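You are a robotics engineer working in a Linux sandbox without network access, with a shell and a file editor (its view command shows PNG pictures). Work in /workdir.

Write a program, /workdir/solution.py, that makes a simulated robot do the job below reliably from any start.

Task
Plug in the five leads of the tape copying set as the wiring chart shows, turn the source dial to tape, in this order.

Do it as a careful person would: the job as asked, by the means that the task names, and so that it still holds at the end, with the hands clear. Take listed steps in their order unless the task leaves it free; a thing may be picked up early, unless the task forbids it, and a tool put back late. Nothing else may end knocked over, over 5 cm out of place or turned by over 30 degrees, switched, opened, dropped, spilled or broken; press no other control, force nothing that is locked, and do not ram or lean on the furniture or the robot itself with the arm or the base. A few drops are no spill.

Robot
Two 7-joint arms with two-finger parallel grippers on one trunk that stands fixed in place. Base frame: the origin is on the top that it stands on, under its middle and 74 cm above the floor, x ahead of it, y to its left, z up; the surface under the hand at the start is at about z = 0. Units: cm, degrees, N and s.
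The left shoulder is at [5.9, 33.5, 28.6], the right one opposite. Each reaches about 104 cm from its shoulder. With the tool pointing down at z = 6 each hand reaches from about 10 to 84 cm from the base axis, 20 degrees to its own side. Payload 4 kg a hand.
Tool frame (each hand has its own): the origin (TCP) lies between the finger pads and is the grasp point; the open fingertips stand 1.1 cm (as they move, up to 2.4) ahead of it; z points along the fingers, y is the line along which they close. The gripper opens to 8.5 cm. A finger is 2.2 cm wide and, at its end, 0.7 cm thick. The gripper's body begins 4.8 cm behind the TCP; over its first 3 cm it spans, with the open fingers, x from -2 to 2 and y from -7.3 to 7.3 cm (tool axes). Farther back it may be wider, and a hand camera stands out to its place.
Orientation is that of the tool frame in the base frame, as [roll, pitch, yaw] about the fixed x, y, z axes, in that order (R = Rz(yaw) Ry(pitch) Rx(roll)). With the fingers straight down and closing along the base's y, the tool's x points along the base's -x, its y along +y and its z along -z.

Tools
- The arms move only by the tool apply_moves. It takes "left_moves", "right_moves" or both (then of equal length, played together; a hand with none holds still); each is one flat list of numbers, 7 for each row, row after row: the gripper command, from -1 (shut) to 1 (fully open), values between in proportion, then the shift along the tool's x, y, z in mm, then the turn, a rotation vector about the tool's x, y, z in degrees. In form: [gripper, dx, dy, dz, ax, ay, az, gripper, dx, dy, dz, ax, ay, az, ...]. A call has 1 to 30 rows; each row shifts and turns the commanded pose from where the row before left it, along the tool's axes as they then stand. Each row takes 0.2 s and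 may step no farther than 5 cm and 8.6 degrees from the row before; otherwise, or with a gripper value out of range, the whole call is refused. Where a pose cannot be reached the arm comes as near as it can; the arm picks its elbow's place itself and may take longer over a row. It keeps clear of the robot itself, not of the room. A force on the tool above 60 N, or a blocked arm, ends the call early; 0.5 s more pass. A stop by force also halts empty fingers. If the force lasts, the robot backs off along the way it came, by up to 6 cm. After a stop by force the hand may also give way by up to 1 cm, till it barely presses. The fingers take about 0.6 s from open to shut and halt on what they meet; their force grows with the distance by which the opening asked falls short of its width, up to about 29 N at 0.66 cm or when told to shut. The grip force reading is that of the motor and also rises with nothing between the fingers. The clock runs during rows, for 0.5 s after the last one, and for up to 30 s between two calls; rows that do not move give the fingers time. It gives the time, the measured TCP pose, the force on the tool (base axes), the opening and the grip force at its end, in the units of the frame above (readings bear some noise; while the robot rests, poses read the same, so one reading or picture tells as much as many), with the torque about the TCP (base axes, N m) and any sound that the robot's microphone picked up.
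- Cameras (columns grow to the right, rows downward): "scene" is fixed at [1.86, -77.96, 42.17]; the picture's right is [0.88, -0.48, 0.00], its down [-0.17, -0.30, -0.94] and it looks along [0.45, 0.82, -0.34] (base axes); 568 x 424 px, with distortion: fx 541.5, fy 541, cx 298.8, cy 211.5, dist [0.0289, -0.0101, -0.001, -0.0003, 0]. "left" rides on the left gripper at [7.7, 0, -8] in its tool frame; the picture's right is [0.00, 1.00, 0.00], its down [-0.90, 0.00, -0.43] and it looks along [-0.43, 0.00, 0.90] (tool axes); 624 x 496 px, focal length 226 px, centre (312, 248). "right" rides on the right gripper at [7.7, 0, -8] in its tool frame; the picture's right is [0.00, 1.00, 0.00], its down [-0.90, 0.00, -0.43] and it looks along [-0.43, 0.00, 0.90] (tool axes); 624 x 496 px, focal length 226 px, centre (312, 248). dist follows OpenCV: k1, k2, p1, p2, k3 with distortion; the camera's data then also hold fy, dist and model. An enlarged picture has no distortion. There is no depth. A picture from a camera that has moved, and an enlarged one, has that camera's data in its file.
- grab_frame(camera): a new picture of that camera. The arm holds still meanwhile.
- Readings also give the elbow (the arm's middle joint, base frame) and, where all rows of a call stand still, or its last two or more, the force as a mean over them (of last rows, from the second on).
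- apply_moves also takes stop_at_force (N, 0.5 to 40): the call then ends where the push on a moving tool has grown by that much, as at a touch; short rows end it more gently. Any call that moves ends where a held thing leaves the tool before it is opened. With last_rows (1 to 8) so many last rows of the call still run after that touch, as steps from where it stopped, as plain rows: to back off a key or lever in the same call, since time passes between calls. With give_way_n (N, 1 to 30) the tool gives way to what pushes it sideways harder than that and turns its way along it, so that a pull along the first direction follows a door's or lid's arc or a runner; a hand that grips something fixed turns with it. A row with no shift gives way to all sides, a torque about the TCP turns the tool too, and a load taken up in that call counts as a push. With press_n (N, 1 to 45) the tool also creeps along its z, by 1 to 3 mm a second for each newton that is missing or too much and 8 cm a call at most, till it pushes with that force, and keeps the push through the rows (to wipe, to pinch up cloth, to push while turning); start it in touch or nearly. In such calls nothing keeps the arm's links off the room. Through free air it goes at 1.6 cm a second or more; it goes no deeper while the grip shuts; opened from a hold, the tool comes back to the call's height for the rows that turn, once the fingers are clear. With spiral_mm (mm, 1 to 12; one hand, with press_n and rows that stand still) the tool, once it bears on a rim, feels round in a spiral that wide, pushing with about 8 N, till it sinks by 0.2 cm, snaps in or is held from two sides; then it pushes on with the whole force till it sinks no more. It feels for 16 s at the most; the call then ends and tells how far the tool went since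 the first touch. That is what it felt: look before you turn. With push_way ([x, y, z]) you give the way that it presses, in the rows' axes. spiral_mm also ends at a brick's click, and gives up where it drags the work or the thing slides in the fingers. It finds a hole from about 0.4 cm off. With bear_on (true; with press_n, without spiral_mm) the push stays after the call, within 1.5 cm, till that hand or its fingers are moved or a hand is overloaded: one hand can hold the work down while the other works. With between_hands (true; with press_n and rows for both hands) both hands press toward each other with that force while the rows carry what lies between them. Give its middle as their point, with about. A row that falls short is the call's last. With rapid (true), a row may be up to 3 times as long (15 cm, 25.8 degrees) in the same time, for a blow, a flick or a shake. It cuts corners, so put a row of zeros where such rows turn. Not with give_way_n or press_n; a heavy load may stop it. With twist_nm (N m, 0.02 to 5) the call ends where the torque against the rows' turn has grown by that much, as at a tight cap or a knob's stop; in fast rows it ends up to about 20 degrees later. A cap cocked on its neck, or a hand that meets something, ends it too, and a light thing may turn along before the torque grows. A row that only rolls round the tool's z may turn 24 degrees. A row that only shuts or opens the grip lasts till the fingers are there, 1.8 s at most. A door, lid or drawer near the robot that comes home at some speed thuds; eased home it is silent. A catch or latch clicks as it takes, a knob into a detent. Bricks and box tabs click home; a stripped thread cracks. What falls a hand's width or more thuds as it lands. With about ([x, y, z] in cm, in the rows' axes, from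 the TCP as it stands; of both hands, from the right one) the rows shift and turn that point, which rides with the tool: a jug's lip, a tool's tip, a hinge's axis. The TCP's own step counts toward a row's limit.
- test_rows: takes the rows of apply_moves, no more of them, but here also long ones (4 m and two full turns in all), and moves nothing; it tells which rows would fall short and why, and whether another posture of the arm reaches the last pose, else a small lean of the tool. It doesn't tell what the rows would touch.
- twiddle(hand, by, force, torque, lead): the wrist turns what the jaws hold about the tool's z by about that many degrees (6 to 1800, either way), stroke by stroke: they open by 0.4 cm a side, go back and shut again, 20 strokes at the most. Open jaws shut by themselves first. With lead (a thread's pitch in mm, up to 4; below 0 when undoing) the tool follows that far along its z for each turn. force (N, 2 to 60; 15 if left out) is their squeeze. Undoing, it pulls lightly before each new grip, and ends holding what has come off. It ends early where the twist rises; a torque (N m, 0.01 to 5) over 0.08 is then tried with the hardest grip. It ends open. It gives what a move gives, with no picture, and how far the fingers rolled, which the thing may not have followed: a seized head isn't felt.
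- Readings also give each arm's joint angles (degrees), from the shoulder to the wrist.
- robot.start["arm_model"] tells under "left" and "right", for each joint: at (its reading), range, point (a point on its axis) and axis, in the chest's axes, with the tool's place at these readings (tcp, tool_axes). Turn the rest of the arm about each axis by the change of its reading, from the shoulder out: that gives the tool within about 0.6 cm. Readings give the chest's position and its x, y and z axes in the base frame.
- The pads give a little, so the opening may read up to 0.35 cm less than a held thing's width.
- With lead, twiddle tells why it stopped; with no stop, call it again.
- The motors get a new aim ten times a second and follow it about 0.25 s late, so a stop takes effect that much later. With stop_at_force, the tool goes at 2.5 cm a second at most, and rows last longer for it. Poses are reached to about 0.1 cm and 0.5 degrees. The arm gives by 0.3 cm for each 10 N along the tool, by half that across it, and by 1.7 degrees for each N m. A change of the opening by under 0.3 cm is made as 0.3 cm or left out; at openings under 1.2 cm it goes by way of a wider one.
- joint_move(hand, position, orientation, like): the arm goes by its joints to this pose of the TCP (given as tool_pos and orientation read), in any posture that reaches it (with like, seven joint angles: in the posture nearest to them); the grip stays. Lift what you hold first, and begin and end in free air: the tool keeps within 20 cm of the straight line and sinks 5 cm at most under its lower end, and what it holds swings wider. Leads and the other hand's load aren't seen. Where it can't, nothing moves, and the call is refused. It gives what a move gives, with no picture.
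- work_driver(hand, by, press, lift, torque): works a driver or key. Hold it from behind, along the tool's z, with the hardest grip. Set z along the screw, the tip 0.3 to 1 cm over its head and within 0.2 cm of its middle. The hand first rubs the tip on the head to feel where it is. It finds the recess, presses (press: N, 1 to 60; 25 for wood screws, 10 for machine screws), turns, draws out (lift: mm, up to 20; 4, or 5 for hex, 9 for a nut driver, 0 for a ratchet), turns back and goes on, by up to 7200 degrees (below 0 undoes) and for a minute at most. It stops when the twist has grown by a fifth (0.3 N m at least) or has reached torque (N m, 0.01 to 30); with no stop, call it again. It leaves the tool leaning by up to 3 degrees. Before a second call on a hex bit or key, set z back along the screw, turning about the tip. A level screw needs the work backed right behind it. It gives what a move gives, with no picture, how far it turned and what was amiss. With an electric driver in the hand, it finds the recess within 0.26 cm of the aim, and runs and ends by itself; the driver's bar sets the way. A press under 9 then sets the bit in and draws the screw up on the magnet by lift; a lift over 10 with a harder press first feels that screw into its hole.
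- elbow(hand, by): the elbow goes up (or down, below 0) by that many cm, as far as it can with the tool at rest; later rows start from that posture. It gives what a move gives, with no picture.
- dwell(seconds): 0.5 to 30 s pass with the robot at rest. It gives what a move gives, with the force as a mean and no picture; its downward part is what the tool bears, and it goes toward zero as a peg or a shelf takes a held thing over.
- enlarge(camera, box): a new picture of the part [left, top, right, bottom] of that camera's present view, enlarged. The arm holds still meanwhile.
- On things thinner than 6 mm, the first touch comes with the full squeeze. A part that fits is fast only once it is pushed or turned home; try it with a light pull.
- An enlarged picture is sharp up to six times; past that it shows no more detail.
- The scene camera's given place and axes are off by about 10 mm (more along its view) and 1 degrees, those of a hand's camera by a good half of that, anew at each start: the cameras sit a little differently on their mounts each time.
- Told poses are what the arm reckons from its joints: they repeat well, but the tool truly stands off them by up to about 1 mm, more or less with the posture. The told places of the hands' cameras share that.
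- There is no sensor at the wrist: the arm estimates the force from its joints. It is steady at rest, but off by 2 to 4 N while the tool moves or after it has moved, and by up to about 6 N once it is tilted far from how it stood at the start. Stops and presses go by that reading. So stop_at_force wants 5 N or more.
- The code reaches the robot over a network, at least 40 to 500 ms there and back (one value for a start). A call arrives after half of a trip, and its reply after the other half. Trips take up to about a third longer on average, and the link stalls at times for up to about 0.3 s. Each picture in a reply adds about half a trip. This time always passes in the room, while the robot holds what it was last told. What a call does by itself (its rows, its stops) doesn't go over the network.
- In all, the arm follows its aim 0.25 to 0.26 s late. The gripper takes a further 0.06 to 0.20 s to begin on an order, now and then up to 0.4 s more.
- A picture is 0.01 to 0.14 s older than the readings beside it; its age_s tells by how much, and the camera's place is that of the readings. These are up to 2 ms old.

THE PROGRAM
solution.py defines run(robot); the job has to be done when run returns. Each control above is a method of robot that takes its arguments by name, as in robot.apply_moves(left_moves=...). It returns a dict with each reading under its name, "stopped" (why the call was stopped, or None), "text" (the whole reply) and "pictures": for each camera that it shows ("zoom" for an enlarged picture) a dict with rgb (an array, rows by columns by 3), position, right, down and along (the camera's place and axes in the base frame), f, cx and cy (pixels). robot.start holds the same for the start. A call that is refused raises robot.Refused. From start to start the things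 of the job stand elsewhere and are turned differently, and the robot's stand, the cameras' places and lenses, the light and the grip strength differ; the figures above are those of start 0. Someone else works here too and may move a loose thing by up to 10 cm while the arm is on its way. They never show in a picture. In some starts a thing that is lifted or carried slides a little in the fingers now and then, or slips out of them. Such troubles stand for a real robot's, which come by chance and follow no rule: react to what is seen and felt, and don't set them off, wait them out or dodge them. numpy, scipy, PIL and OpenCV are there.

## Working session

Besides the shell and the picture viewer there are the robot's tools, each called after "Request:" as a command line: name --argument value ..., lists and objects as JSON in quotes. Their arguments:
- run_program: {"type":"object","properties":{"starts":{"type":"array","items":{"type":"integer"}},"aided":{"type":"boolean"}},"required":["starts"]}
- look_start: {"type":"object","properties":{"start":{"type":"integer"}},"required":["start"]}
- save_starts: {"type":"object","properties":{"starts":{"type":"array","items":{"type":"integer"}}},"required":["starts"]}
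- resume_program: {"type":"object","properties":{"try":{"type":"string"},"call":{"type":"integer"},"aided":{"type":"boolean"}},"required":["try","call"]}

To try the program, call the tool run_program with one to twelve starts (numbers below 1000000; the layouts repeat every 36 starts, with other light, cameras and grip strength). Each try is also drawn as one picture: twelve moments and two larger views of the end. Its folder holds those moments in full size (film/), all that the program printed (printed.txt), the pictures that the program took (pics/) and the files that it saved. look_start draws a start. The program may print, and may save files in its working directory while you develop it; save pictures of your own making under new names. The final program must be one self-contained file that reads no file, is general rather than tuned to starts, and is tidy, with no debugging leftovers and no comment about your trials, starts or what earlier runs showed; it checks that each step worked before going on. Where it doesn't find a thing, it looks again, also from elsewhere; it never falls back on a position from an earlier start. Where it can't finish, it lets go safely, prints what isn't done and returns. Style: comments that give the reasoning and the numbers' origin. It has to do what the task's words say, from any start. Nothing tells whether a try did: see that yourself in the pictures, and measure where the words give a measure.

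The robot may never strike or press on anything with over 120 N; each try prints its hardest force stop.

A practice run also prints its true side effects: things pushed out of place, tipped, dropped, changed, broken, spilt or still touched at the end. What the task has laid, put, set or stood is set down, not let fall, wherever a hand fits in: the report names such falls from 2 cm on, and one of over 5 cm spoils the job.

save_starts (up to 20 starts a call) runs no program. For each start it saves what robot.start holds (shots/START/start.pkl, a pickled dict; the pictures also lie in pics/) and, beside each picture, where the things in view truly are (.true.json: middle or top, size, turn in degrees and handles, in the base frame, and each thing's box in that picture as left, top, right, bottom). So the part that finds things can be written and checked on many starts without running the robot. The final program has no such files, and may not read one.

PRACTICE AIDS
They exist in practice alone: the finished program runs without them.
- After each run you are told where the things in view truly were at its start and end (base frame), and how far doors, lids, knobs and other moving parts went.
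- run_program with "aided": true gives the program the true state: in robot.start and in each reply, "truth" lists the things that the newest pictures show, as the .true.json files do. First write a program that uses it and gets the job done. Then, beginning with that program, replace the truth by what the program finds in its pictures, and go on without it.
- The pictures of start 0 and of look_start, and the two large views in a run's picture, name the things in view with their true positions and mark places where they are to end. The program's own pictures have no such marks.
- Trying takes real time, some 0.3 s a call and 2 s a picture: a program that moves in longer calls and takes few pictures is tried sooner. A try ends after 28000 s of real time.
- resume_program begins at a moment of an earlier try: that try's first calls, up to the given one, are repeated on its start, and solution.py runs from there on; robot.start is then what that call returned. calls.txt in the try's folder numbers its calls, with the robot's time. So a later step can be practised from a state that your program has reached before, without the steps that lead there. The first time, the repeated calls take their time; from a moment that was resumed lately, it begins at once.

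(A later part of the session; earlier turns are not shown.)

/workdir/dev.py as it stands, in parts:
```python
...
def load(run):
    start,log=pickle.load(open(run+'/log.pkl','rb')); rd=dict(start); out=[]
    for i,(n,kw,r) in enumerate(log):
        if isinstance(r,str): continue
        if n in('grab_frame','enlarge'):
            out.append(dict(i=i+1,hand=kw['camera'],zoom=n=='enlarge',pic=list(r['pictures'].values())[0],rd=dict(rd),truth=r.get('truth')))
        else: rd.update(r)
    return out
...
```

```bash
cd /workdir && cat src/e_leads.py src/f_grip.py
```

```text
# ---------------------------------------------------------------- the leads on the table

BODY = 2.6  # length of a plug's body; its strain relief adds RELIEF behind
RELIEF = 1.1


@dataclass
class Lead:
    colour: str
    ends: tuple  # the (device, socket) pairs that the wiring chart joins with it
    tint: tuple  # log(red / green) and log(blue / green) of its plastic, less those of the table's wood
    width: float = 1.2  # of a plug's body
    height: float = 1.2
    pin: float = 1.4  # length of the metal part


LEADS = (
    Lead("red", (("cassette player", "PLAY R"), ("audio converter", "IN R")), (0.68, 0.25)),
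    Lead("yellow", (("battery pack", "9V OUT"), ("cassette player", "9V IN")), (0.0, -0.56), pin=0.9),
    Lead("white", (("cassette player", "PLAY L"), ("audio converter", "IN L")), (-0.16, 0.30)),
    Lead("blue", (("audio converter", "DATA"), ("disk drive", "DATA")), (-0.53, 0.82), 1.7, 1.0, 0.9),
    Lead("green", (("audio converter", "SPKR"), ("small speaker", "IN")), (-0.73, -0.10)))


@dataclass
class Plug:
    """A loose plug: the middle of its body's front and the way that it points."""
    lead: Lead
    front: np.ndarray
    yaw: float
    likeness: float = 0.0

    def at(self, ahead, left=0.0):
        return self.front + np.asarray(ahead)[..., None] * heading(self.yaw) + np.asarray(left)[..., None] * heading(self.yaw + 90)


def patch(ahead, left, cell=0.1):
    """The (ahead, left) pairs of a rectangle's points."""
    axes = [np.linspace(*span, max(2, round((span[1] - span[0]) / cell) + 1)) for span in (ahead, left)]
    return np.stack(np.meshgrid(*axes, indexing="ij"), -1).reshape(-1, 2)


class TableMap:
    """The table from above, at the height of a lying plug's axis, with each cell's share of each lead's colour."""

    def __init__(self, views, x_range, y_range, cell, hidden=()):
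        self.cell, self.origin = cell, np.array([x_range[0], y_range[0]])
        grid = np.meshgrid(np.arange(*x_range, cell), np.arange(*y_range, cell), indexing="ij")
        points = np.stack([*grid, np.full_like(grid[0], 0.6)], -1)
        self.rgb, nearest = np.zeros(points.shape, np.uint8), np.full(points.shape[:2], np.inf)
        self.open = np.zeros(points.shape[:2], bool)
        self.share = {lead.colour: np.zeros(points.shape[:2], np.float32) for lead in LEADS}
        for view in views:
            seen = view.sees(points)
            shapes = np.zeros(view.rgb.shape[:2], np.uint8)
            for corners in hidden:
                cv2.fillConvexPoly(shapes, cv2.convexHull(view.project(corners).clip(-2e4, 2e4).astype(np.int32)), 1)
            table = seen & (view.sample(points, shapes) == 0)
            off_middle = np.linalg.norm(view.project(points) - view.project(points[seen].mean(0)), axis=-1) if seen.any() else np.inf
            better = table & (off_middle < nearest)
            if not better.any():
                continue
            rgb = view.sample(points, view.rgb)
            for colour, share in self.colour_shares(rgb, table).items():
                self.share[colour][better] = share[better]
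            self.rgb[better], nearest[better] = rgb[better], off_middle[better]
            self.open |= better

    def colour_shares(self, rgb, table):
        """Colours are taken relative to the wood nearby, which cancels the light and the camera's cast."""
        filled = np.where(table[..., None], rgb, np.median(rgb[table], axis=0)).astype(np.uint8)
        small = cv2.resize(filled, None, fx=self.cell / 0.2, fy=self.cell / 0.2, interpolation=cv2.INTER_AREA)
        wood = cv2.resize(cv2.medianBlur(small, 27), rgb.shape[1::-1])
        ratio = np.log((cv2.GaussianBlur(filled.astype(np.float32), (0, 0), 0.6) + 4) / (wood + np.float32(4)))
        tint, light = ratio[..., (0, 2)] - ratio[..., 1:2], ratio[..., 1]
        shares = {}
        for lead in LEADS:
            own = np.array(lead.tint, np.float32)
            share = tint @ own / (own @ own)
            agreement = tint @ own / (np.linalg.norm(tint, axis=-1) * np.linalg.norm(own) + 1e-6)
            shares[lead.colour] = np.clip((share - 0.2) / 0.5, 0, 1) * np.clip((agreement - 0.8) / 0.1, 0, 1)
        # White, blue and bare metal have the same tint against wood; white is the light one, blue the strong one.
        shares["white"] *= np.clip((light + 0.08) / 0.12, 0, 1) * (1 - shares["blue"])
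        shares["blue"] *= np.clip((tint[..., 1] - 0.35) / 0.15, 0, 1)
        return shares

    def value(self, image, points):
        """A map's values at points; zero outside of it."""
        cells = ((np.asarray(points)[..., :2] - self.origin) / self.cell).astype(np.float32)
        rows = cells.reshape(-1, cells.shape[-2], 2)
        return cv2.remap(image.astype(np.float32, copy=False), rows[..., 1], rows[..., 0], cv2.INTER_LINEAR).reshape(cells.shape[:-1])

    def plug_likeness(self, lead, middles, yaws):
        """How much like a plug, up to 1, the lead's colour lies about each of these middles of a body."""
        half, end = lead.width / 2, BODY / 2
        sides = np.concatenate([patch((-end, end), (half + 0.05, half + 0.35)),
                                patch((-end - RELIEF, -end - 0.1), (0.5, half + 0.2))])
        parts = ((patch((-end + 0.05, end - 0.05), (-half + 0.05, half - 0.05)), 0.7),
                 (patch((-end - RELIEF - 0.3, -end), (-0.15, 0.15)), 0.3),
                 (np.concatenate([sides, sides * (1, -1)]), -0.6),
                 (patch((end + 0.05, end + 0.9), (-half, half)), -0.4))
        cos, sin = np.cos(np.radians(yaws))[:, None], np.sin(np.radians(yaws))[:, None]
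        total = 0
        for flat, weight in parts:
            offsets = np.stack([flat[:, 0] * cos - flat[:, 1] * sin, flat[:, 0] * sin + flat[:, 1] * cos], -1)
            total = total + weight * self.value(self.share[lead.colour], middles[:, None] + offsets).mean(1)
        return total

    def crowding(self, plug):
        """From 0 to 1, how much cord lies where the fingers go or across the plug's pin."""
        half = plug.lead.width / 2
        beside = patch((-2.9, -0.2), (half + 0.25, half + 1.3))
        flat = np.concatenate([beside, beside * (1, -1), patch((0.3, plug.lead.pin + 0.2), (-half - 0.6, half + 0.6))])
        cords = self.value(np.max(list(self.share.values()), axis=0), plug.at(flat[:, 0], flat[:, 1]))
        return float(np.clip((cords > 0.5).sum() * 0.01 / 0.4 - 0.1, 0, 1))

    def plugs(self, lead, least=0.45):
        """The lead's plugs that show in the map, the clearest first."""
        thick = cv2.GaussianBlur(self.share[lead.colour], (0, 0), 0.4 / self.cell)
        found = []
        while thick.max() > 0.48 and len(found) < 6:  # a cord alone comes to 0.4
            peak = np.array(np.unravel_index(thick.argmax(), thick.shape))
            pose = np.array([*(self.origin + peak * self.cell), 0.0])
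            for reach, steps, turns in ((0.9, 7, np.arange(-180, 180, 12)), (0.3, 7, np.arange(-12, 13, 3)),
                                        (0.1, 7, np.arange(-3, 3.1, 0.75))):
                shifts = np.linspace(-reach, reach, steps)
                poses = pose + np.array(list(itertools.product(shifts, shifts, turns)))
                scores = self.plug_likeness(lead, poses[:, :2], poses[:, 2])
                pose = poses[scores.argmax()]
            front = np.array([*pose[:2], lead.height / 2]) + BODY / 2 * heading(pose[2])
            found.append(Plug(lead, front, wrapped(pose[2]), float(scores.max())))
            for centre in (peak, (pose[:2] - self.origin) / self.cell):
                cv2.circle(thick, (round(centre[1]), round(centre[0])), round(1.2 / self.cell), 0, -1)
        kept = []
        for plug in sorted(found, key=lambda plug: -plug.likeness):
            # A plug's tail can pass for a second, fainter plug: none may overlap a clearer one.
            spine = plug.at(np.linspace(-BODY, 0, 6))[:, None]
            if plug.likeness > least and all(
                    np.linalg.norm(spine - other.at(np.linspace(-BODY - RELIEF, 0, 12)), axis=-1).min() > 0.8 for other in kept):
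                kept.append(plug)
        return kept


# ---------------------------------------------------------------- a plug in the hand

TIP = 2.38  # from the TCP to the fingertips when they are nearly shut
FINGER = 1.1  # half the width of a finger
GRIP = 1.55  # from a plug body's front back to the fingers' middle, which leaves them 0.45 clear of the device
PLAY = 0.9  # by how much the fingers open wider than a plug, to take it or let it go


def gripper_points(opening):
    """Points on the gripper, the wrist and the camera, in the tool frame."""
    half = opening / 2
    slices = ((2.4, 1.1, half + 0.7), (0.8, 1.1, half + 1.3), (-1.4, 1.4, half + 1.9), (-3.0, 1.4, min(half + 3.2, 7.0)),
              (-4.8, 2.0, min(half + 5.0, 7.3)), (-6.3, 2.0, 7.3), (-7.8, 2.0, 7.3))
    points = [(x, y, z) for z, deep, wide in slices for x in (-deep, deep) for y in np.linspace(-wide, wide, 9)]
    for z, radius in ((-7.8, 3.8), (-10.0, 4.3), (-13.0, 4.7), (-17.0, 4.7)):
        points += [radius * heading(angle) + z * UP for angle in range(0, 360, 20)]
    points += itertools.product((5.0, 7.7, 10.4), (-2.4, 0.0, 2.4), (-6.0, -11.0))
    return np.array(points)


def clearance(pose, opening, devices):
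    place, axes = pose
    points = place + gripper_points(opening) @ axes.T
    return min(device.distance(points) for device in devices)


@dataclass
class Grip:
    """A way to hold a level plug: the tool leans by tilt, and its fingertips reach drop below the plug's axis."""
    tilt: float
    drop: float
    behind: float = GRIP

    @classmethod
    def from_table(cls, lead, tilt, behind=GRIP):
        """As low as it goes: the fingers' lower corners stay a millimetre above the table."""
        return cls(tilt, lead.height / 2 - 0.1 - FINGER * abs(np.sin(np.radians(tilt))), behind)

    def pose(self, front, yaw, tilt=None):
        """The tool's pose that puts the plug's front there; another tilt pitches the plug about the fingertips."""
        axes = tool_axes(yaw, self.tilt if tilt is None else tilt)
        return front - self.behind * heading(yaw) - self.drop * UP - TIP * axes[:, 2], axes

    def seen_shifts(self, view, tool, lead):
        """By how much the held plug's front and rear edge look further ahead than they should, against the wood."""
        place, axes = tool
        frame = axes @ tool_axes(0, self.tilt).T
        front = place + TIP * axes[:, 2] + frame @ (self.behind, 0, self.drop)
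        image = log_colours(view)
        tints = image[..., (0, 2)] - image[..., 1:2]
        wood = np.median(view.sample((front + patch((-5.5, -4.0), (-2.5, 2.5)) @ frame.T[:2])[None], tints)[0], axis=0)
        steps = np.linspace(-0.7, 0.7, 71)
        shifts = []
        # From behind and above, the outline is the front's upper rim beside the pin and the rear's lower one.
        for ahead, way, span in ((0.0, 1, (0.5, 0.67)), (-BODY, -1, (0.76, 0.84))):
            left = np.r_[np.linspace(*span, 5), -np.linspace(*span, 5)] * lead.width / 2
            up = np.sqrt(lead.width ** 2 / 4 - left ** 2) if lead.width == lead.height else lead.height / 2 + 0 * left
            edge = front + np.stack([ahead + 0 * left, left, way * up], 1) @ frame.T
            share = (view.sample(edge[:, None] + way * steps[:, None] * frame[:, 0], tints) - wood) @ lead.tint / np.dot(lead.tint, lead.tint)
            sides = cv2.blur(share.reshape(2, 5, -1).mean(1), (3, 1))
            inside = (sides > max(0.4, 0.6 * np.percentile(sides, 85)))[:, ::-1]
            shifts.append(way * np.mean([steps[::-1][row.argmax()] if row.any() else -1.0 for row in inside]))
        return np.array(shifts)
```

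```bash
cd /workdir && cat src/g_job.py; cat src/rec.py src/x_dev.py; cat dev.py; cat mkres.py; cat t18.py
```

```text
# ---------------------------------------------------------------- the job

CARRY = 5.0  # height of a carried plug's axis: over the plugged cords, and low in case it slips
HOME = (np.array([34.0, 0.0, 38.0]), tool_axes(0, -10))  # from here a hand camera sees all the leads


@dataclass
class Plan:
    arm: Arm
    plug: Plug
    end: tuple
    grip: Grip
    cost: float


class Job:
    def __init__(self, robot):
        readings = dict(robot.start)
        self.arms = [Arm(robot, name, readings) for name in ("left", "right")]
        self.arm = None
        self.devices = copying_set()
        self.seated = set()
        self.failures = collections.Counter()

    @property
    def placed(self):
        return [device for device in self.devices.values() if device.front is not None]

    def take_over(self, arm):
        """One arm works at a time; the other stands out of its way."""
        if arm is not self.arm:
            if self.arm:
                self.arm.move(*self.arm.way_to(*HOME))
                self.arm.park()
            arm.jump(*HOME)
            self.arm = arm

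    # ------------------------------------------------------------ looking

    def calibrate(self):
        """Look at the devices' print from many sides and work out how the camera sits. Returns the views."""
        arm, side = self.arm, self.arm.side
        views = []
        for x, y, z, yaw, tilt, roll in ((45, 0, 24, 0, -10, 0), (42, -4, 24, 75, 0, 0), (35, -16, 18, 35, 30, 0),
                                         (34, -14, 24, 0, 20, 0), (36, -4, 18, 0, 20, -25), (36, -4, 17, 0, 45, 0),
                                         (36, 10, 19, -30, 25, 0), (34, 8, 24, 0, 20, 0)):
            arm.move(([x, side * y - 5, z], tool_axes(side * yaw, tilt, side * roll)))
            views.append(arm.look())
        mount = fit_mount(views)
        if mount is None:
            raise Trouble(f"the {arm.name} camera could not be calibrated")
        arm.mount = mount
        return [View(view.picture, mount) for view in views[3::2]]

    def view_from(self, target, yaws, distance):
        """Bring the camera to look at a point from 40 degrees above, along the first of the yaws that it can."""
        arm = self.arm
        if arm.opening < FULL_GAP:
            arm.set_opening(FULL_GAP)
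        for farther, yaw, tilt in itertools.product((0, 4, 8), yaws, (20, 10, 0, 30)):
            axes = tool_axes(yaw, tilt)
            eye = target + (distance + farther) * (0.643 * UP - 0.766 * heading(yaw))
            pose = eye - axes @ CAMERA_AT, axes
            if arm.ease(pose) > 1 and (not self.placed or clearance(pose, FULL_GAP, self.placed) > 2.0):
                way = arm.way_to(*pose)
                if np.linalg.norm(arm.place - pose[0]) < 14 and all(
                        clearance(((arm.place + pose[0]) / 2, tool), FULL_GAP, self.placed) > 1.5 for tool in (arm.axes, axes)):
                    way = [pose]
                if arm.can(*way):
                    return arm.move(*way)
        raise Trouble(f"the {arm.name} camera cannot get a view of {np.round(target)}")

    def find_beside(self, name, neighbour, way):
        """Find a device that stands next to a known one, on its left (way 1) or its right (-1)."""
        device, beside = self.devices[name], self.devices[neighbour]
        guess = beside.front + way * ((device.size[0] + beside.size[0]) / 2 + 4) * heading(90)
        views = []
        for yaws in ((0, 15 * way), (30 * way, -20 * way)):
            self.view_from(guess, yaws, 30)
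            views.append(self.arm.look(guess, 2))
        likeness, front, yaw = find_device(views, device, guess[0] + np.array([-8, 8]), guess[1] + np.array([-9, 9]))
        if likeness < 0.4:
            raise Trouble(f"the {name} was not found")
        device.front, device.yaw = front, yaw
        if len(device.sockets) == 1:
            self.measure((name, *device.sockets), 24)

    def measure(self, end, distance=18):
        """Bring a device's pose up to date, exactly at one of its sockets."""
        device, label, arm = self.devices[end[0]], end[1], self.arm
        self.view_from(device.socket(label), device.yaw + np.array([0, 10, -10]) * arm.side, distance)
        spread = np.array([-3.5, 3.5])
        likeness, front, yaw = find_device([arm.look(device.front, 1.6 if len(device.sockets) > 1 else 3)], device,
                                           device.front[0] + spread, device.front[1] + spread)
        if likeness < 0.4:
            raise Trouble(f"the {device.name} is not where it was")
        device.front, device.yaw = front, yaw
        views = [arm.look(device.socket(label), 5)]
        self.view_from(device.socket(label), device.yaw + np.array([35, -35, 20, -20]) * arm.side, distance)
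        views.append(arm.look(device.socket(label), 5))
        centre, yaw, share = fit_socket(views, label, device.socket(label), device.yaw)
        note('socket', end, centre, 'yaw %.1f pattern %.1f like %.2f share %.2f' % (yaw, device.yaw, likeness, share))
        if share < 0.6:
            raise Trouble(f"the socket {label} of the {device.name} could not be made out")
        if len(device.sockets) == 1:
            device.yaw = yaw
        device.front = device.front + (centre - device.socket(label)) * (1, 1, 0)

    def table_map(self, views, x_range, y_range, cell):
        hidden = [device.corners() for device in self.placed]
        for name, label in self.seated:
            device = self.devices[name]
            box = np.array(list(itertools.product((-BODY - RELIEF, 0), (-1.1, 1.1), (-0.8, 0.8))))
            hidden.append(device.socket(label) + box @ turned([0, 0, device.yaw]).T)
        return TableMap(views, x_range, y_range, cell, hidden)

    def survey(self):
        arm = self.arm
        arm.move(*arm.way_to(*HOME))
        return self.table_map([arm.look([28, y, 0], 2) for y in (-26, 26)], (8, 52), (-58, 58), 0.1)

    # ------------------------------------------------------------ planning

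    def grips(self, arm, plug, end):
        """The plans by which this arm could take the plug where it lies and push it into that socket."""
        device = self.devices[end[0]]
        socket, ahead = device.socket(end[1]), heading(device.yaw)
        # A pushed device slides back to the batten, which is just behind the rearmost of them.
        slide = min(2.5, max(other.front[0] for other in self.placed) - device.front[0] + 0.5)
        others = [other for other in self.placed if other is not device]
        opening = plug.lead.width + PLAY
        for tilt in (0, 4, 8, 12, 15, 18, 22):
            grip = Grip.from_table(plug.lead, tilt)
            take, seat, slid = grip.pose(plug.front, plug.yaw), grip.pose(socket, device.yaw), grip.pose(socket + slide * ahead, device.yaw)
            ease = arm.ease(take, grip.pose(socket - 2.5 * ahead, device.yaw), slid)
            turn = abs(arm.stretch(*take)[2] - arm.stretch(*seat)[2])
            if ease > 0.5 and turn < 200 and clearance(take, opening, self.placed) > 0.5 and clearance(seat, opening, [device]) > 0.3:
                cost = abs(tilt - 10) / 20 + 2 / ease + abs(wrapped(plug.yaw - device.yaw)) / 180 + 0.1 * (arm is not self.arm) \
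                    + max(0.0, 0.5 - clearance(slid, opening, others)) + self.failures[arm.name, end, tilt] \
                    + 0.5 * self.failures[arm.name, end]
                yield Plan(arm, plug, end, grip, cost)

    def choose(self, table):
        """The best next plug: leads are finished one by one, and those that lie free come first."""
        plans = []
        for rank, lead in enumerate(LEADS):
            ends = [end for end in lead.ends if end not in self.seated]
            plugs = sorted(table.plugs(lead)[:len(ends)], key=lambda plug: -plug.at(-BODY - RELIEF)[1]) if ends else []
            if len(plugs) < len(ends):
                continue
            sockets = [self.devices[name].socket(label) for name, label in ends]
            for index, (plug, end) in enumerate(zip(plugs, ends)):
                cost = rank * 0.7 + 4 * (len(ends) - 1) + 6 * table.crowding(plug)
                if len(ends) == 2:
                    # The plug on the side to which the lead must go leads the way, so that the cord is not crossed.
                    leftward = sum(socket[1] for socket in sockets) > sum(other.front[1] for other in plugs)
                    cost += 1.5 * (leftward == bool(index))
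                for arm in self.arms:
                    plans += [dataclasses.replace(plan, cost=plan.cost + cost) for plan in self.grips(arm, plug, end)]
        if not plans:
            raise Trouble("no plug can be taken")
        return min(plans, key=lambda plan: plan.cost)

    # ------------------------------------------------------------ handling a plug

    def look_closely(self, plug):
        """The plug as it lies now, seen from nearly straight above, and the map round it."""
        arm, middle = self.arm, plug.at(-BODY / 2)
        arm.move(*arm.way_to(*arm.raised(middle * (1, 1, 0) + 3 * heading(plug.yaw) + ABOVE * UP, tool_axes(plug.yaw))))
        table = self.table_map([arm.look(middle, 4)], middle[0] + np.array([-9, 9]), middle[1] + np.array([-9, 9]), 0.05)
        for seen in table.plugs(plug.lead):
            if np.linalg.norm(seen.front - plug.front) < 1.5 and abs(wrapped(seen.yaw - plug.yaw)) < 20:
                return seen, table
        raise Trouble(f"the {plug.lead.colour} plug is no longer where it was")

    def pick_up(self, plug, grip):
        """Shut the fingers on a lying plug. Returns the grip as it came out."""
        arm = self.arm
        place, axes = grip.pose(plug.front, plug.yaw)
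        arm.set_opening(plug.lead.width + PLAY)
        arm.move(*arm.way_to(place + 2.5 * UP, axes))
        arm.play(arm.rows([(place, axes)], step=0.5), stop_at_force=10)
        high = arm.place[2] - place[2]
        if high > 0.2:
            raise Trouble(f"the fingers met something {high:.1f} cm above the table")
        arm.set_opening(0.0)
        gap = arm.read("finger_gap")
        note('picked gap %.2f high %.2f' % (gap, high))
        if abs(gap - plug.lead.width) > 0.22:
            raise Trouble(f"the fingers shut on {gap:.1f} cm, which is not a {plug.lead.colour} plug")
        return dataclasses.replace(grip, drop=grip.drop - (high + arm.place[2] - place[2]) / 2)

    def carry_way(self, plug, grip, front, yaw):
        """Poses that lift a lying plug and take it there. Upright, the tool comes nearer to its own shoulder."""
        start = plug.front * (1, 1, 0) + CARRY * UP
        turn = wrapped(yaw - plug.yaw)
        poses = [grip.pose(start, plug.yaw)]
        for share in np.linspace(0, 1, 5)[1:]:
            choices = [grip.pose(start + share * (front - start), plug.yaw + share * turn, tilt) for tilt in np.arange(grip.tilt, -12, -4)]
            poses.append(max(choices, key=lambda pose: min(self.arm.ease(pose), 1.5)))
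        return poses

    def connect(self, plan):
        self.take_over(plan.arm)
        arm, lead, device = self.arm, plan.plug.lead, self.devices[plan.end[0]]
        self.settle(device)
        self.measure(plan.end)
        socket, ahead = device.socket(plan.end[1]), heading(device.yaw)
        plug, table = self.look_closely(plan.plug)
        note('plug', plug.front, 'yaw %.0f like %.2f crowd %.2f' % (plug.yaw, plug.likeness, table.crowding(plug)))
        grip = plan.grip
        before, over = socket - (lead.pin + 0.7) * ahead, (CARRY - SOCKET_Z) * UP
        take = grip.pose(plug.front, plug.yaw)
        carry = self.carry_way(plug, grip, socket - 7 * ahead + over, device.yaw)
        if not arm.can(*arm.way_to(*take), *carry, grip.pose(before, device.yaw), grip.pose(socket + 2.5 * ahead, device.yaw)):
            raise Trouble(f"the {arm.name} arm does not reach all the way")
        grip = self.pick_up(plug, grip)
        arm.look(arm.place + arm.axes[:, 2] * 2, 5)
        arm.move(*carry, step=2.0, stop_at_force=15)
        arm.look(arm.place + arm.axes[:, 2] * 2, 5)
        if abs(arm.read("finger_gap") - lead.width) > 0.22:
            raise Trouble("the plug slipped out")
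        arm.move(grip.pose(before + over, device.yaw), grip.pose(before, device.yaw), step=1.0, stop_at_force=15)
        arm.move(grip.pose(before + 0.2 * ahead, device.yaw))
        arm.look(arm.place + arm.axes[:, 2] * 2, 5)
        start = arm.place
        reply = arm.push(ahead, 4.5, 15)
        for i in range(12):
            reply = arm.play([[-1, *(arm.axes.T @ ahead * 4), 0, 0, 0]])
            note('  step', (arm.place - grip.pose(socket, device.yaw)[0]) @ turned([0, 0, device.yaw]), arm.read('contact_force'), reply.get('heard'))
            if 'snap' in reply['text'] or np.array(arm.read('contact_force')) @ ahead < -27:
                break
        arm.look(arm.place + arm.axes[:, 2] * 2, 5)
        arm.move((arm.place - 0 * ahead, arm.axes)) if False else arm.play([[-1, *(arm.axes.T @ ahead * -4 * (i + 0.5)), 0, 0, 0]])
        self.seated.add(plan.end)
        arm.set_opening(lead.width + PLAY + 0.5)
        arm.play(arm.rows([(arm.place + 3 * UP - 0.5 * ahead, arm.axes)]))

    def settle(self, device):
        """Slide a device back against the batten."""
        arm, ahead = self.arm, heading(device.yaw)
        grip = Grip(15, 0.0, 1.1 + 1.0)
        place, axes = grip.pose(device.front - 1.6 * UP, device.yaw)
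        arm.move(*arm.way_to(place + 4 * UP, axes))
        arm.set_opening(0.0)
        arm.move((place, axes))
        arm.push(ahead, 6.0, 22)
        gone = (arm.place - place) @ ahead - 1.0
        note('settled', device.name, '%.1f' % gone)
        device.front = device.front + gone * ahead
        arm.play(arm.rows([(arm.place - ahead, axes), (arm.place - 2 * ahead + 5 * UP, axes)]))

    def recover(self):
        """Lay down what the hand holds and go up."""
        arm = self.arm
        if arm.opening == 0 and arm.read("finger_gap") > 0.2:
            place = arm.place
            place[2] = TIP + 0.3
            arm.play(arm.rows([(place, arm.axes)], step=0.5), stop_at_force=8)
        if arm.opening < 1:
            arm.set_opening(arm.read("finger_gap") + PLAY)
        arm.play(arm.rows([(arm.place + 5 * UP, arm.axes)]))

    def set_up(self):
        for arm in self.arms:
            arm.park()
        names = list(self.devices)
        self.take_over(self.arms[0])
        converter = self.devices[names[2]]
        likeness, converter.front, converter.yaw = find_device(self.calibrate(), converter, (30.0, 56.0), (-40.0, 30.0))
        self.find_beside(names[1], names[2], 1)
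        self.find_beside(names[0], names[1], 1)
        self.take_over(self.arms[1])
        self.calibrate()
        self.find_beside(names[3], names[2], -1)
        self.find_beside(names[4], names[3], -1)

    def work(self):
        self.set_up()
        for _ in range(3):
            table = self.survey()
            if len(self.seated) == 10:
                break
            plan = self.choose(table)
            note('PLAN', plan.arm.name, plan.plug.lead.colour, plan.end, plan.grip.tilt, 'cost %.1f' % plan.cost)
            try:
                self.connect(plan)
            except Trouble as trouble:
                note('TROUBLE', trouble)
                self.failures.update([(plan.arm.name, plan.end), (plan.arm.name, plan.end, plan.grip.tilt)])
                self.recover()


class Recorder:
    def __init__(self, robot):
        self._robot, self.start, self.Refused, self.log = robot, robot.start, robot.Refused, []
    def __getattr__(self, name):
        f = getattr(self._robot, name)
        def call(**kw):
            try:
                r = f(**kw)
            except self.Refused as e:
                self.log.append((name, kw, str(e))); raise
            self.log.append((name, kw, dict(r)))
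            return r
        return call
    def save(self):
        import pickle
        pickle.dump((dict(self.start), self.log), open('log.pkl', 'wb'))


NOTES = []
REC = []


def note(*what):
    NOTES.append('%d ' % len(REC[0].log) + ' '.join(str(np.round(w, 2)) if isinstance(w, np.ndarray) else str(w) for w in what))


def run(robot):
    import traceback, pickle
    robot = Recorder(robot)
    REC.append(robot)
    job = Job(robot)
    maps = []
    plain = job.table_map
    def table_map(views, x, y, cell):
        t = plain(views, x, y, cell)
        maps.append(dict(i=len(robot.log), x=x, y=y, cell=cell, rgb=t.rgb, seated=set(job.seated), hand=job.arm.name,
                         devices={n: (d.front, d.yaw) for n, d in job.devices.items()}))
        return t
    job.table_map = table_map
    try:
        job.work()
    except Exception:
        note(traceback.format_exc()[-700:])
        print(NOTES[-1][-200:])
    finally:
        robot.save()
        pickle.dump(dict(maps=maps, mounts={a.name: a.mount for a in job.arms}), open('dev.pkl', 'wb'))
        open('notes.txt', 'w').write('\n'.join(NOTES) + '\n')
        print('seated', len(job.seated), 'troubles', sum('TROUBLE' in n for n in NOTES))
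import pickle, glob, sys, time
import numpy as np, cv2
from mont import mont
np.set_printoptions(precision=2,suppress=True,linewidth=170)
for f in sorted(glob.glob('src/[a-m]_*.py')): exec(compile(open(f).read(),f,'exec'))
def load(run):
    start,log=pickle.load(open(run+'/log.pkl','rb')); rd=dict(start); out=[]
    for i,(n,kw,r) in enumerate(log):
        if isinstance(r,str): continue
        if n in('grab_frame','enlarge'):
            out.append(dict(i=i+1,hand=kw['camera'],zoom=n=='enlarge',pic=list(r['pictures'].values())[0],rd=dict(rd),truth=r.get('truth')))
        else: rd.update(r)
    return out
def calls(run,a,b,text=0):
    start,log=pickle.load(open(run+'/log.pkl','rb'))
    for i in range(a,b+1):
        n,kw,r=log[i-1]
        if isinstance(r,str): print(i,n,'REFUSED',r[:150]); continue
        if 'time' not in r or n in('enlarge','grab_frame','test_rows'): continue
        h=kw.get('hand') or ('left' if 'left_moves' in kw else 'right'); m=np.array(kw.get(h+'_moves',[0]*7)).reshape(-1,7)
        print(i,r['time'],h[0],len(m),'sum',m[:,1:4].sum(0).round(0),{k:v for k,v in kw.items() if k in('press_n','stop_at_force','spiral_mm')} or '',r[h+'_tool_pos'],r[h+'_orientation'],'F',r[h+'_contact_force'],'gap',r[h+'_finger_gap'],r[h+'_grasp_force'],r.get('heard',''),(r['stopped'] or '')[:40])
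        if text: print('    ',[l for l in r['text'].split('\n') if not l.startswith(('left_','right_','chest','time'))])
def pics(run,idx,cols=4,sc=.6,out='v/a.png',crop=None):
    L={l['i']:l for l in load(run)}; ims=[]
    for i in idx:
        im=L[i]['pic']['rgb'][...,::-1]
        if crop: im=im[crop]
        ims.append(cv2.resize(im,None,fx=sc,fy=sc,interpolation=cv2.INTER_AREA))
    cv2.imwrite(out,mont(ims,cols,idx))
def maps(run,sel=None,cols=3,out='v/a.png',close=False,sc=.5):
    M=[m for m in pickle.load(open(run+'/dev.pkl','rb'))['maps'] if (m['cell']<.08)==close and (sel is None or m['i'] in sel)]
    cv2.imwrite(out,mont([cv2.resize(m['rgb'][::-1,::-1,::-1],None,fx=sc,fy=sc,interpolation=cv2.INTER_AREA) for m in M],cols,[m['i'] for m in M]))
"""python3 mkres.py RUN MAPINDEX [x_file]: build solution.py that resumes at the survey that ended at that call"""
import pickle, sys, subprocess
run, i = sys.argv[1], int(sys.argv[2])
d = pickle.load(open(f'runs/{run}/dev.pkl', 'rb'))
m = [m for m in d['maps'] if m['i'] == i][0]
subprocess.run(['./mk.sh', *sys.argv[3:]])
state = dict(mounts={k: v.tolist() for k, v in d['mounts'].items()}, hand=m['hand'], seated=list(m['seated']),
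             devices={n: (f.tolist(), float(y)) for n, (f, y) in m['devices'].items()})
open('solution.py', 'a').write(f'''

STATE = {state!r}


def restore(job):
    for a in job.arms:
        a.mount = np.array(STATE['mounts'][a.name]); a.parked = a.name != STATE['hand']; a.opening = a.read('finger_gap')
        if not a.parked: job.arm = a
    job.seated = set(STATE['seated'])
    for n, (f, y) in STATE['devices'].items(): job.devices[n].front, job.devices[n].yaw = np.array(f), y


Job.set_up = restore
''')
from dev import *
from t11 import truth
def pad_edges():
    z=np.linspace(-2.0,-0.2,8)
    E=[]
    for s in(1,-1):
        E.append((np.stack([0*z-1.1,0*z+s*FULL_GAP/2,z],1),np.array([0,-s,0.])))
        y=np.linspace(4.35,4.8,4); E.append((np.stack([0*y+1.1,s*y,0*y+0.82],1),np.array([0,0,1.])))
    return E
def in_tool(v,mount): return View(dict(v.picture,position=CAMERA_AT,right=CAMERA_AXES[:,0],down=CAMERA_AXES[:,1],along=CAMERA_AXES[:,2]),mount)
S=[]
for run in sorted(glob.glob('runs/006*'))+['runs/009_start10','runs/009_start0']:
  L=load(run)
  for h in('left','right'):
    V=[View(l['pic'],np.zeros(6)) for l in L if l['hand']==h and not l['zoom']][:8]
    m=fit_mount(V)
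    o=np.array([[np.median(edge_offsets(in_tool(v,m),P,np.tile(n,(len(P),1)),.5)) for P,n in pad_edges()] for v in V])
    print(run[5:],h,np.median(o,0),np.median(abs(o-np.median(o,0)),0)); S.append(np.median(o,0))
print(np.mean(S,0),np.std(S,0))
```

```bash
cd /workdir && time python3 t18.py; cat src/x_push.py; ls runs; cat runs/009_start10/notes.txt | head -80
```

```text
006_start13 left [-0.13  0.05  0.01  0.02] [0.   0.   0.   0.01]
006_start13 right [-0.05 -0.13  0.02 -0.15] [0.   0.03 0.   0.01]
006_start19 left [-0.06  0.1  -0.02  0.1 ] [0.   0.01 0.   0.01]
006_start19 right [-0.01 -0.04 -0.04 -0.09] [0.   0.08 0.   0.04]
006_start22 left [-0.04 -0.12  0.04 -0.17] [0.   0.02 0.   0.05]
006_start22 right [-0.01  0.01 -0.07 -0.06] [0.   0.06 0.   0.01]
006_start26 left [-0.08 -0.09  0.05 -0.03] [0.   0.03 0.   0.06]
006_start26 right [ 0.02 -0.03  0.   -0.05] [0.   0.05 0.   0.04]
006_start8 left [-0.04 -0.14 -0.03 -0.1 ] [0.   0.03 0.01 0.07]
006_start8 right [ 0.01 -0.    0.04  0.02] [0.   0.01 0.   0.03]
009_start10 left [-0.02 -0.12 -0.03 -0.13] [0.   0.01 0.   0.01]
009_start10 right [-0.05 -0.11  0.13 -0.19] [0.   0.1  0.   0.01]
009_start0 left [ 0.01  0.07 -0.06  0.  ] [0.   0.06 0.   0.04]
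009_start0 right [-0.03 -0.03  0.01 -0.01] [0.   0.09 0.   0.04]
[-0.03 -0.04  0.   -0.06] [0.04 0.08 0.05 0.08]
def run(robot):
    robot = Recorder(robot)
    rd = dict(robot.start)
    a = Arm(robot, 'right', rd)
    a.set_opening(2.6)
    def show(tag, r):
        print(tag, a.read('tool_pos'), a.read('orientation'), a.read('contact_force'), a.read('finger_gap'), r.get('heard', ''), (r['stopped'] or '')[30:60])
        return r
    def truth():
        T = robot.grab_frame(camera='right')['truth']
        p = min([t for t in T if t['name'] == 'red plug'], key=lambda t: abs(t['centre'][1] + 3))
        print('  truth', p['centre'], p['yaw'], p['tilt'], [t['centre'] for t in T if 'dial' in t['name']])
        return np.array(p['centre']), p['yaw'] + 90
    c, yaw = truth()
    ahead = heading(0)
    g = Grip(10, 0.7, 2.6 + 1.3)
    p, ax = g.pose(np.array([c[0] + 1.15, -2.78, 3.6]), 0)
    a.move((p + 2 * UP, ax), (p, ax))
    show('shut', a.set_opening(0))
    for i in range(22):
        f = np.array(a.read('contact_force'))
        step = 0.3 * ahead * (f[0] > -31) + f * (0, 0.04, 0.03)
        r = show('step %s' % np.round(step, 2), a.play([[-1, *(a.axes.T @ step * 10), 0, 0, 0]]))
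        if 'snap' in r['text'] or r['stopped']: break
    truth()
    a.look(a.place + a.axes[:, 2] * 2, 5)
    robot.save()
003_start0
004_start0
004_start14
005_start0
006_start13
006_start19
006_start22
006_start26
006_start8
007_start0
008_start0
009_start0
009_start10
010_start0
011_start0
012_start0
013_start0
014_start0
015_start0
016_start0
38 socket ('battery pack', '9V OUT') [46.19 32.34  3.74] yaw 9.6 pattern 0.0 like 0.82 share 1.00
70 socket ('disk drive', 'DATA') [ 45.32 -21.89   3.76] yaw 2.4 pattern 0.0 like 0.85 share 1.00
83 socket ('small speaker', 'IN') [ 45.04 -32.79   3.66] yaw 1.2 pattern 0.0 like 0.86 share 1.00
86 PLAN right red ('audio converter', 'IN R') 12 cost 4.4
93 socket ('audio converter', 'IN R') [46.55 -2.03  3.78] yaw -2.7 pattern -1.0 like 0.80 share 1.00
95 plug [38.42 24.06  0.6 ] yaw -12 like 0.97 crowd 0.00
100 picked gap 1.20 high -0.02
107 pushed [0.59 0.01 0.04] snap None [-30.1, -4.2, 11.1]
110 TROUBLE the right hand ended 1.1 cm off its goal (out of reach)
114 PLAN right red ('cassette player', 'PLAY R') 12 cost 0.8
122 socket ('cassette player', 'PLAY R') [47.09  8.92  3.73] yaw 0.0 pattern 0.0 like 0.86 share 1.00
124 plug [37.33 27.66  0.6 ] yaw 60 like 0.97 crowd 0.05
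129 picked gap 1.15 high 0.01
136 pushed [ 0.37 -0.08 -0.02] snap None [-30.0, -11.7, 9.6]
139 TROUBLE the right hand ended 1.0 cm off its goal (out of reach)
143 PLAN left yellow ('battery pack', '9V OUT') 8 cost 5.5
153 socket ('battery pack', '9V OUT') [46.25 32.36  3.71] yaw 9.5 pattern 9.6 like 0.79 share 1.00
155 plug [34.44 16.55  0.6 ] yaw 14 like 0.97 crowd 0.00
160 picked gap 1.20 high -0.01
167 pushed [0.66 0.04 0.04] snap None [-30.0, -5.8, 11.1]
170 TROUBLE the left hand ended 1.0 cm off its goal (out of reach)
174 PLAN left yellow ('cassette player', '9V IN') 8 cost 2.3
182 socket ('cassette player', '9V IN') [46.72 24.6   3.74] yaw -0.2 pattern 0.0 like 0.73 share 1.00
184 plug [35.89 10.2   0.6 ] yaw -56 like 0.96 crowd 0.00
189 picked gap 1.20 high 0.07
196 pushed [ 0.65  0.08 -0.04] snap None [-28.7, 0.4, 9.5]
199 TROUBLE the left hand ended 0.9 cm off its goal (out of reach)
203 PLAN left white ('cassette player', 'PLAY L') 8 cost 5.8
211 socket ('cassette player', 'PLAY L') [46.96 12.52  3.73] yaw -0.1 pattern 1.0 like 0.73 share 1.00
213 plug [38.34 -8.65  0.6 ] yaw 22 like 0.65 crowd 0.00
218 picked gap 1.20 high -0.01
225 pushed [ 0.34 -0.01  0.02] snap None [-29.7, 1.5, 9.6]
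228 TROUBLE the left hand ended 0.9 cm off its goal (out of reach)
232 PLAN left white ('audio converter', 'IN L') 12 cost 2.0
240 socket ('audio converter', 'IN L') [46.95  1.07  3.65] yaw -1.4 pattern -2.0 like 0.75 share 1.00
242 plug [ 39.46 -14.02   0.6 ] yaw -54 like 0.64 crowd 0.00
247 picked gap 1.20 high 0.01
254 pushed [ 0.45 -0.06  0.01] snap None [-29.2, 6.5, 8.0]
257 TROUBLE the left hand ended 0.9 cm off its goal (out of reach)
261 PLAN left blue ('audio converter', 'DATA') 12 cost 6.6
269 socket ('audio converter', 'DATA') [ 46.84 -10.58   3.69] yaw -0.2 pattern 0.0 like 0.71 share 0.75
271 plug [ 35.7 -26.2   0.5] yaw 16 like 0.96 crowd 0.00
276 picked gap 1.68 high -0.05
283 pushed [ 0.33 -0.13  0.06] snap None [-31.0, 10.8, 8.0]
286 TROUBLE the left hand ended 1.1 cm off its goal (out of reach)
290 PLAN left blue ('disk drive', 'DATA') 22 cost 3.6
298 socket ('disk drive', 'DATA') [ 45.12 -22.03   3.72] yaw 2.3 pattern 2.4 like 0.79 share 1.00
299 TROUBLE the left hand ended 6.0 cm off its goal (out of reach)
303 PLAN left blue ('disk drive', 'DATA') 18 cost 4.4
310 socket ('disk drive', 'DATA') [ 45.08 -22.06   3.75] yaw 2.3 pattern 2.3 like 0.75 share 1.00
311 TROUBLE the left hand ended 6.0 cm off its goal (out of reach)
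315 PLAN right blue ('disk drive', 'DATA') 8 cost 4.8
326 socket ('disk drive', 'DATA') [ 45.36 -21.89   3.72] yaw 2.4 pattern 2.3 like 0.71 share 1.00
328 plug [ 37.68 -33.34   0.5 ] yaw -53 like 0.96 crowd 0.00
333 picked gap 1.68 high -0.03
340 pushed [2.02 0.03 0.  ] snap None [-29.3, 1.9, 9.4]
343 TROUBLE the right hand ended 0.9 cm off its goal (out of reach)
347 PLAN right green ('small speaker', 'IN') 15 cost 14.2
355 socket ('small speaker', 'IN') [ 45.06 -32.74   3.64] yaw 1.0 pattern 1.2 like 0.87 share 1.00
357 plug [40.7  -4.44  0.6 ] yaw -12 like 0.97 crowd 1.00
362 picked gap 1.20 high 0.10
369 pushed [2.6  0.07 0.21] None None [-29.6, 0.3, 20.0]
371 TROUBLE the right hand ended 2.2 cm off its goal (out of reach)
377 PLAN left green ('audio converter', 'SPKR') 12 cost 14.9
387 socket ('audio converter', 'SPKR') [ 46.93 -14.45   3.73] yaw 0.0 pattern 0.0 like 0.48 share 1.00
389 plug [37.29 -3.33  0.6 ] yaw 52 like 0.97 crowd 1.00
394 picked gap 1.20 high 0.01
401 pushed [ 0.47 -0.03  0.03] snap None [-29.0, 10.5, 8.4]
404 TROUBLE the left hand ended 1.1 cm off its goal (out of reach)
408 PLAN right green ('small speaker', 'IN') 15 cost 5.8
419 socket ('small speaker', 'IN') [ 46.71 -32.61   3.7 ] yaw -0.9 pattern 1.0 like 0.59 share 0.81
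421 TROUBLE the green plug is no longer where it was
425 PLAN right green ('small speaker', 'IN') 18 cost 5.4
432 socket ('small speaker', 'IN') [ 46.63 -32.6    3.76] yaw 0.0 pattern -0.9 like 0.59 share 0.86
434 TROUBLE the green plug is no longer where it was
real	0m15.818s
user	0m18.453s
sys	0m1.909s
```

```bash
cd /workdir && cat t11.py | head -40; python3 - <<'E'
import pickle,glob
for run in sorted(glob.glob('runs/006*'))+['runs/009_start10','runs/009_start0']:
    s,log=pickle.load(open(run+'/log.pkl','rb'))
    print(run,len(log),'truth' in s,[ (i+1,kw['camera'],n[0]) for i,(n,kw,r) in enumerate(log) if n in('grab_frame','enlarge')][:40])
E
```

```text
from dev import *
import json
V=True; N=[0,0]
def truth(s):
    T={}
    for c in ('scene','left','right'):
        for x in json.load(open(f'shots/{s}/pics/000_{c}.true.json'))['things']: T[(x['name'],tuple(x['centre']))]=x
    return list(T.values())
def check(tag,tm,T,tol):
    out=[];E=[]
    for lead in LEADS:
        P=tm.plugs(lead,0.3); used=set()
        for t in T:
            if t['name']!=lead.colour+' plug' or tm.value(tm.open,np.array(t['centre'])+patch((-2.6,2.6),(-1,1),1)@np.eye(3)[:2]).min()<1: continue
            c=np.array(t['centre']); d=[np.linalg.norm((p.at(lead.pin-t['size'][2]/2)-c)[:2]) for p in P]
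            if not d or min(d)>tol: out.append(f'MISS {lead.colour}{c}'); continue
            k=int(np.argmin(d)); used.add(k); p=P[k]; dy=wrapped(p.yaw-t['yaw']-90)
            e=p.at(lead.pin-t['size'][2]/2)-c
            E.append((e@heading(p.yaw),e@heading(p.yaw+90),dy if abs(dy)<90 else 0,p.likeness))
            if abs(dy)>8 or p.likeness<.55: out.append(f'{lead.colour} dy{dy:.0f} l{p.likeness:.2f}')
        out+=[f'extra {lead.colour}{p.front[:2]}{p.likeness:.2f}' for k,p in enumerate(P) if k not in used and tm.value(tm.open,p.front+patch((-5,3),(-2,2),1)@np.eye(3)[:2]).min()==1]
    if out and V: print(tag,*out)
    N[0]+=sum("MISS" in o for o in out); N[1]+=sum("extra" in o for o in out)
    return E
if __name__=='__main__':
  M=pickle.load(open('mounts.pkl','rb')); DD=pickle.load(open('devs.pkl','rb')); E=[]
  for run in sorted(glob.glob('runs/006*')):
    L=load(run); D=copying_set()
    for n,d in D.items(): d.front,d.yaw=DD[run][n]
    for h in ('left','right'):
        P=[l for l in L if l['hand']==h]; t=time.time()
        tm=TableMap([View(P[i]['pic'],M[run,h]) for i in (0,1)],(10,52),(-52,52),.1,[d.corners() for d in D.values()])
        e=check(run[9:]+h,tm,truth(run[14:]),1); E+=e
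        print(run[9:],h,len(e),np.mean(e,0),np.std(e,0),round(time.time()-t,1))
  E=[]; V=False
  for s in range(36):
    d=pickle.load(open(f'shots/{s}/start.pkl','rb')); T=truth(s); x=[t for t in T if 'dial' in t['name']][0]['pivot'][0]
    for h in ('left','right'):
        tm=TableMap([View(d['pictures'][h],np.zeros(6))],(15,x-8),(-50,50),.1)
        E+=check(f'{s}{h}',tm,T,2)
runs/006_start13 54 False [(4, 'left', 'e'), (5, 'left', 'e'), (7, 'left', 'g'), (9, 'left', 'g'), (11, 'left', 'g'), (13, 'left', 'g'), (15, 'left', 'g'), (17, 'left', 'g'), (19, 'left', 'g'), (21, 'left', 'g'), (24, 'left', 'e'), (26, 'left', 'e'), (30, 'right', 'e'), (31, 'right', 'e'), (33, 'right', 'g'), (35, 'right', 'g'), (37, 'right', 'g'), (39, 'right', 'g'), (41, 'right', 'g'), (43, 'right', 'g'), (45, 'right', 'g'), (47, 'right', 'g'), (50, 'right', 'e'), (52, 'right', 'e')]
runs/006_start19 54 False [(4, 'left', 'e'), (5, 'left', 'e'), (7, 'left', 'g'), (9, 'left', 'g'), (11, 'left', 'g'), (13, 'left', 'g'), (15, 'left', 'g'), (17, 'left', 'g'), (19, 'left', 'g'), (21, 'left', 'g'), (24, 'left', 'e'), (26, 'left', 'e'), (30, 'right', 'e'), (31, 'right', 'e'), (33, 'right', 'g'), (35, 'right', 'g'), (37, 'right', 'g'), (39, 'right', 'g'), (41, 'right', 'g'), (43, 'right', 'g'), (45, 'right', 'g'), (47, 'right', 'g'), (50, 'right', 'e'), (52, 'right', 'e')]
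runs/006_start22 54 False [(4, 'left', 'e'), (5, 'left', 'e'), (7, 'left', 'g'), (9, 'left', 'g'), (11, 'left', 'g'), (13, 'left', 'g'), (15, 'left', 'g'), (17, 'left', 'g'), (19, 'left', 'g'), (21, 'left', 'g'), (24, 'left', 'e'), (26, 'left', 'e'), (30, 'right', 'e'), (31, 'right', 'e'), (33, 'right', 'g'), (35, 'right', 'g'), (37, 'right', 'g'), (39, 'right', 'g'), (41, 'right', 'g'), (43, 'right', 'g'), (45, 'right', 'g'), (47, 'right', 'g'), (50, 'right', 'e'), (52, 'right', 'e')]
runs/006_start26 54 False [(4, 'left', 'e'), (5, 'left', 'e'), (7, 'left', 'g'), (9, 'left', 'g'), (11, 'left', 'g'), (13, 'left', 'g'), (15, 'left', 'g'), (17, 'left', 'g'), (19, 'left', 'g'), (21, 'left', 'g'), (24, 'left', 'e'), (26, 'left', 'e'), (30, 'right', 'e'), (31, 'right', 'e'), (33, 'right', 'g'), (35, 'right', 'g'), (37, 'right', 'g'), (39, 'right', 'g'), (41, 'right', 'g'), (43, 'right', 'g'), (45, 'right', 'g'), (47, 'right', 'g'), (50, 'right', 'e'), (52, 'right', 'e')]
runs/006_start8 54 False [(4, 'left', 'e'), (5, 'left', 'e'), (7, 'left', 'g'), (9, 'left', 'g'), (11, 'left', 'g'), (13, 'left', 'g'), (15, 'left', 'g'), (17, 'left', 'g'), (19, 'left', 'g'), (21, 'left', 'g'), (24, 'left', 'e'), (26, 'left', 'e'), (30, 'right', 'e'), (31, 'right', 'e'), (33, 'right', 'g'), (35, 'right', 'g'), (37, 'right', 'g'), (39, 'right', 'g'), (41, 'right', 'g'), (43, 'right', 'g'), (45, 'right', 'g'), (47, 'right', 'g'), (50, 'right', 'e'), (52, 'right', 'e')]
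runs/009_start10 435 False [(5, 'left', 'g'), (7, 'left', 'g'), (9, 'left', 'g'), (11, 'left', 'g'), (13, 'left', 'g'), (15, 'left', 'g'), (17, 'left', 'g'), (19, 'left', 'g'), (22, 'left', 'e'), (25, 'left', 'e'), (28, 'left', 'e'), (31, 'left', 'e'), (34, 'left', 'e'), (35, 'left', 'e'), (38, 'left', 'e'), (43, 'right', 'g'), (45, 'right', 'g'), (47, 'right', 'g'), (49, 'right', 'g'), (51, 'right', 'g'), (53, 'right', 'g'), (55, 'right', 'g'), (57, 'right', 'g'), (60, 'right', 'e'), (63, 'right', 'e'), (66, 'right', 'e'), (67, 'right', 'e'), (70, 'right', 'e'), (73, 'right', 'e'), (76, 'right', 'e'), (79, 'right', 'e'), (80, 'right', 'e'), (83, 'right', 'e'), (85, 'right', 'e'), (86, 'right', 'e'), (89, 'right', 'e'), (90, 'right', 'e'), (93, 'right', 'e'), (95, 'right', 'e'), (101, 'right', 'e')]
runs/009_start0 415 False [(5, 'left', 'g'), (7, 'left', 'g'), (9, 'left', 'g'), (11, 'left', 'g'), (13, 'left', 'g'), (15, 'left', 'g'), (17, 'left', 'g'), (19, 'left', 'g'), (22, 'left', 'e'), (25, 'left', 'e'), (28, 'left', 'e'), (31, 'left', 'e'), (34, 'left', 'e'), (35, 'left', 'e'), (38, 'left', 'e'), (43, 'right', 'g'), (45, 'right', 'g'), (47, 'right', 'g'), (49, 'right', 'g'), (51, 'right', 'g'), (53, 'right', 'g'), (55, 'right', 'g'), (57, 'right', 'g'), (60, 'right', 'e'), (63, 'right', 'e'), (66, 'right', 'e'), (67, 'right', 'e'), (70, 'right', 'e'), (73, 'right', 'e'), (76, 'right', 'e'), (79, 'right', 'e'), (80, 'right', 'e'), (83, 'right', 'e'), (85, 'right', 'e'), (86, 'right', 'e'), (89, 'right', 'e'), (90, 'right', 'e'), (93, 'right', 'e'), (95, 'right', 'e'), (101, 'right', 'e')]
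```

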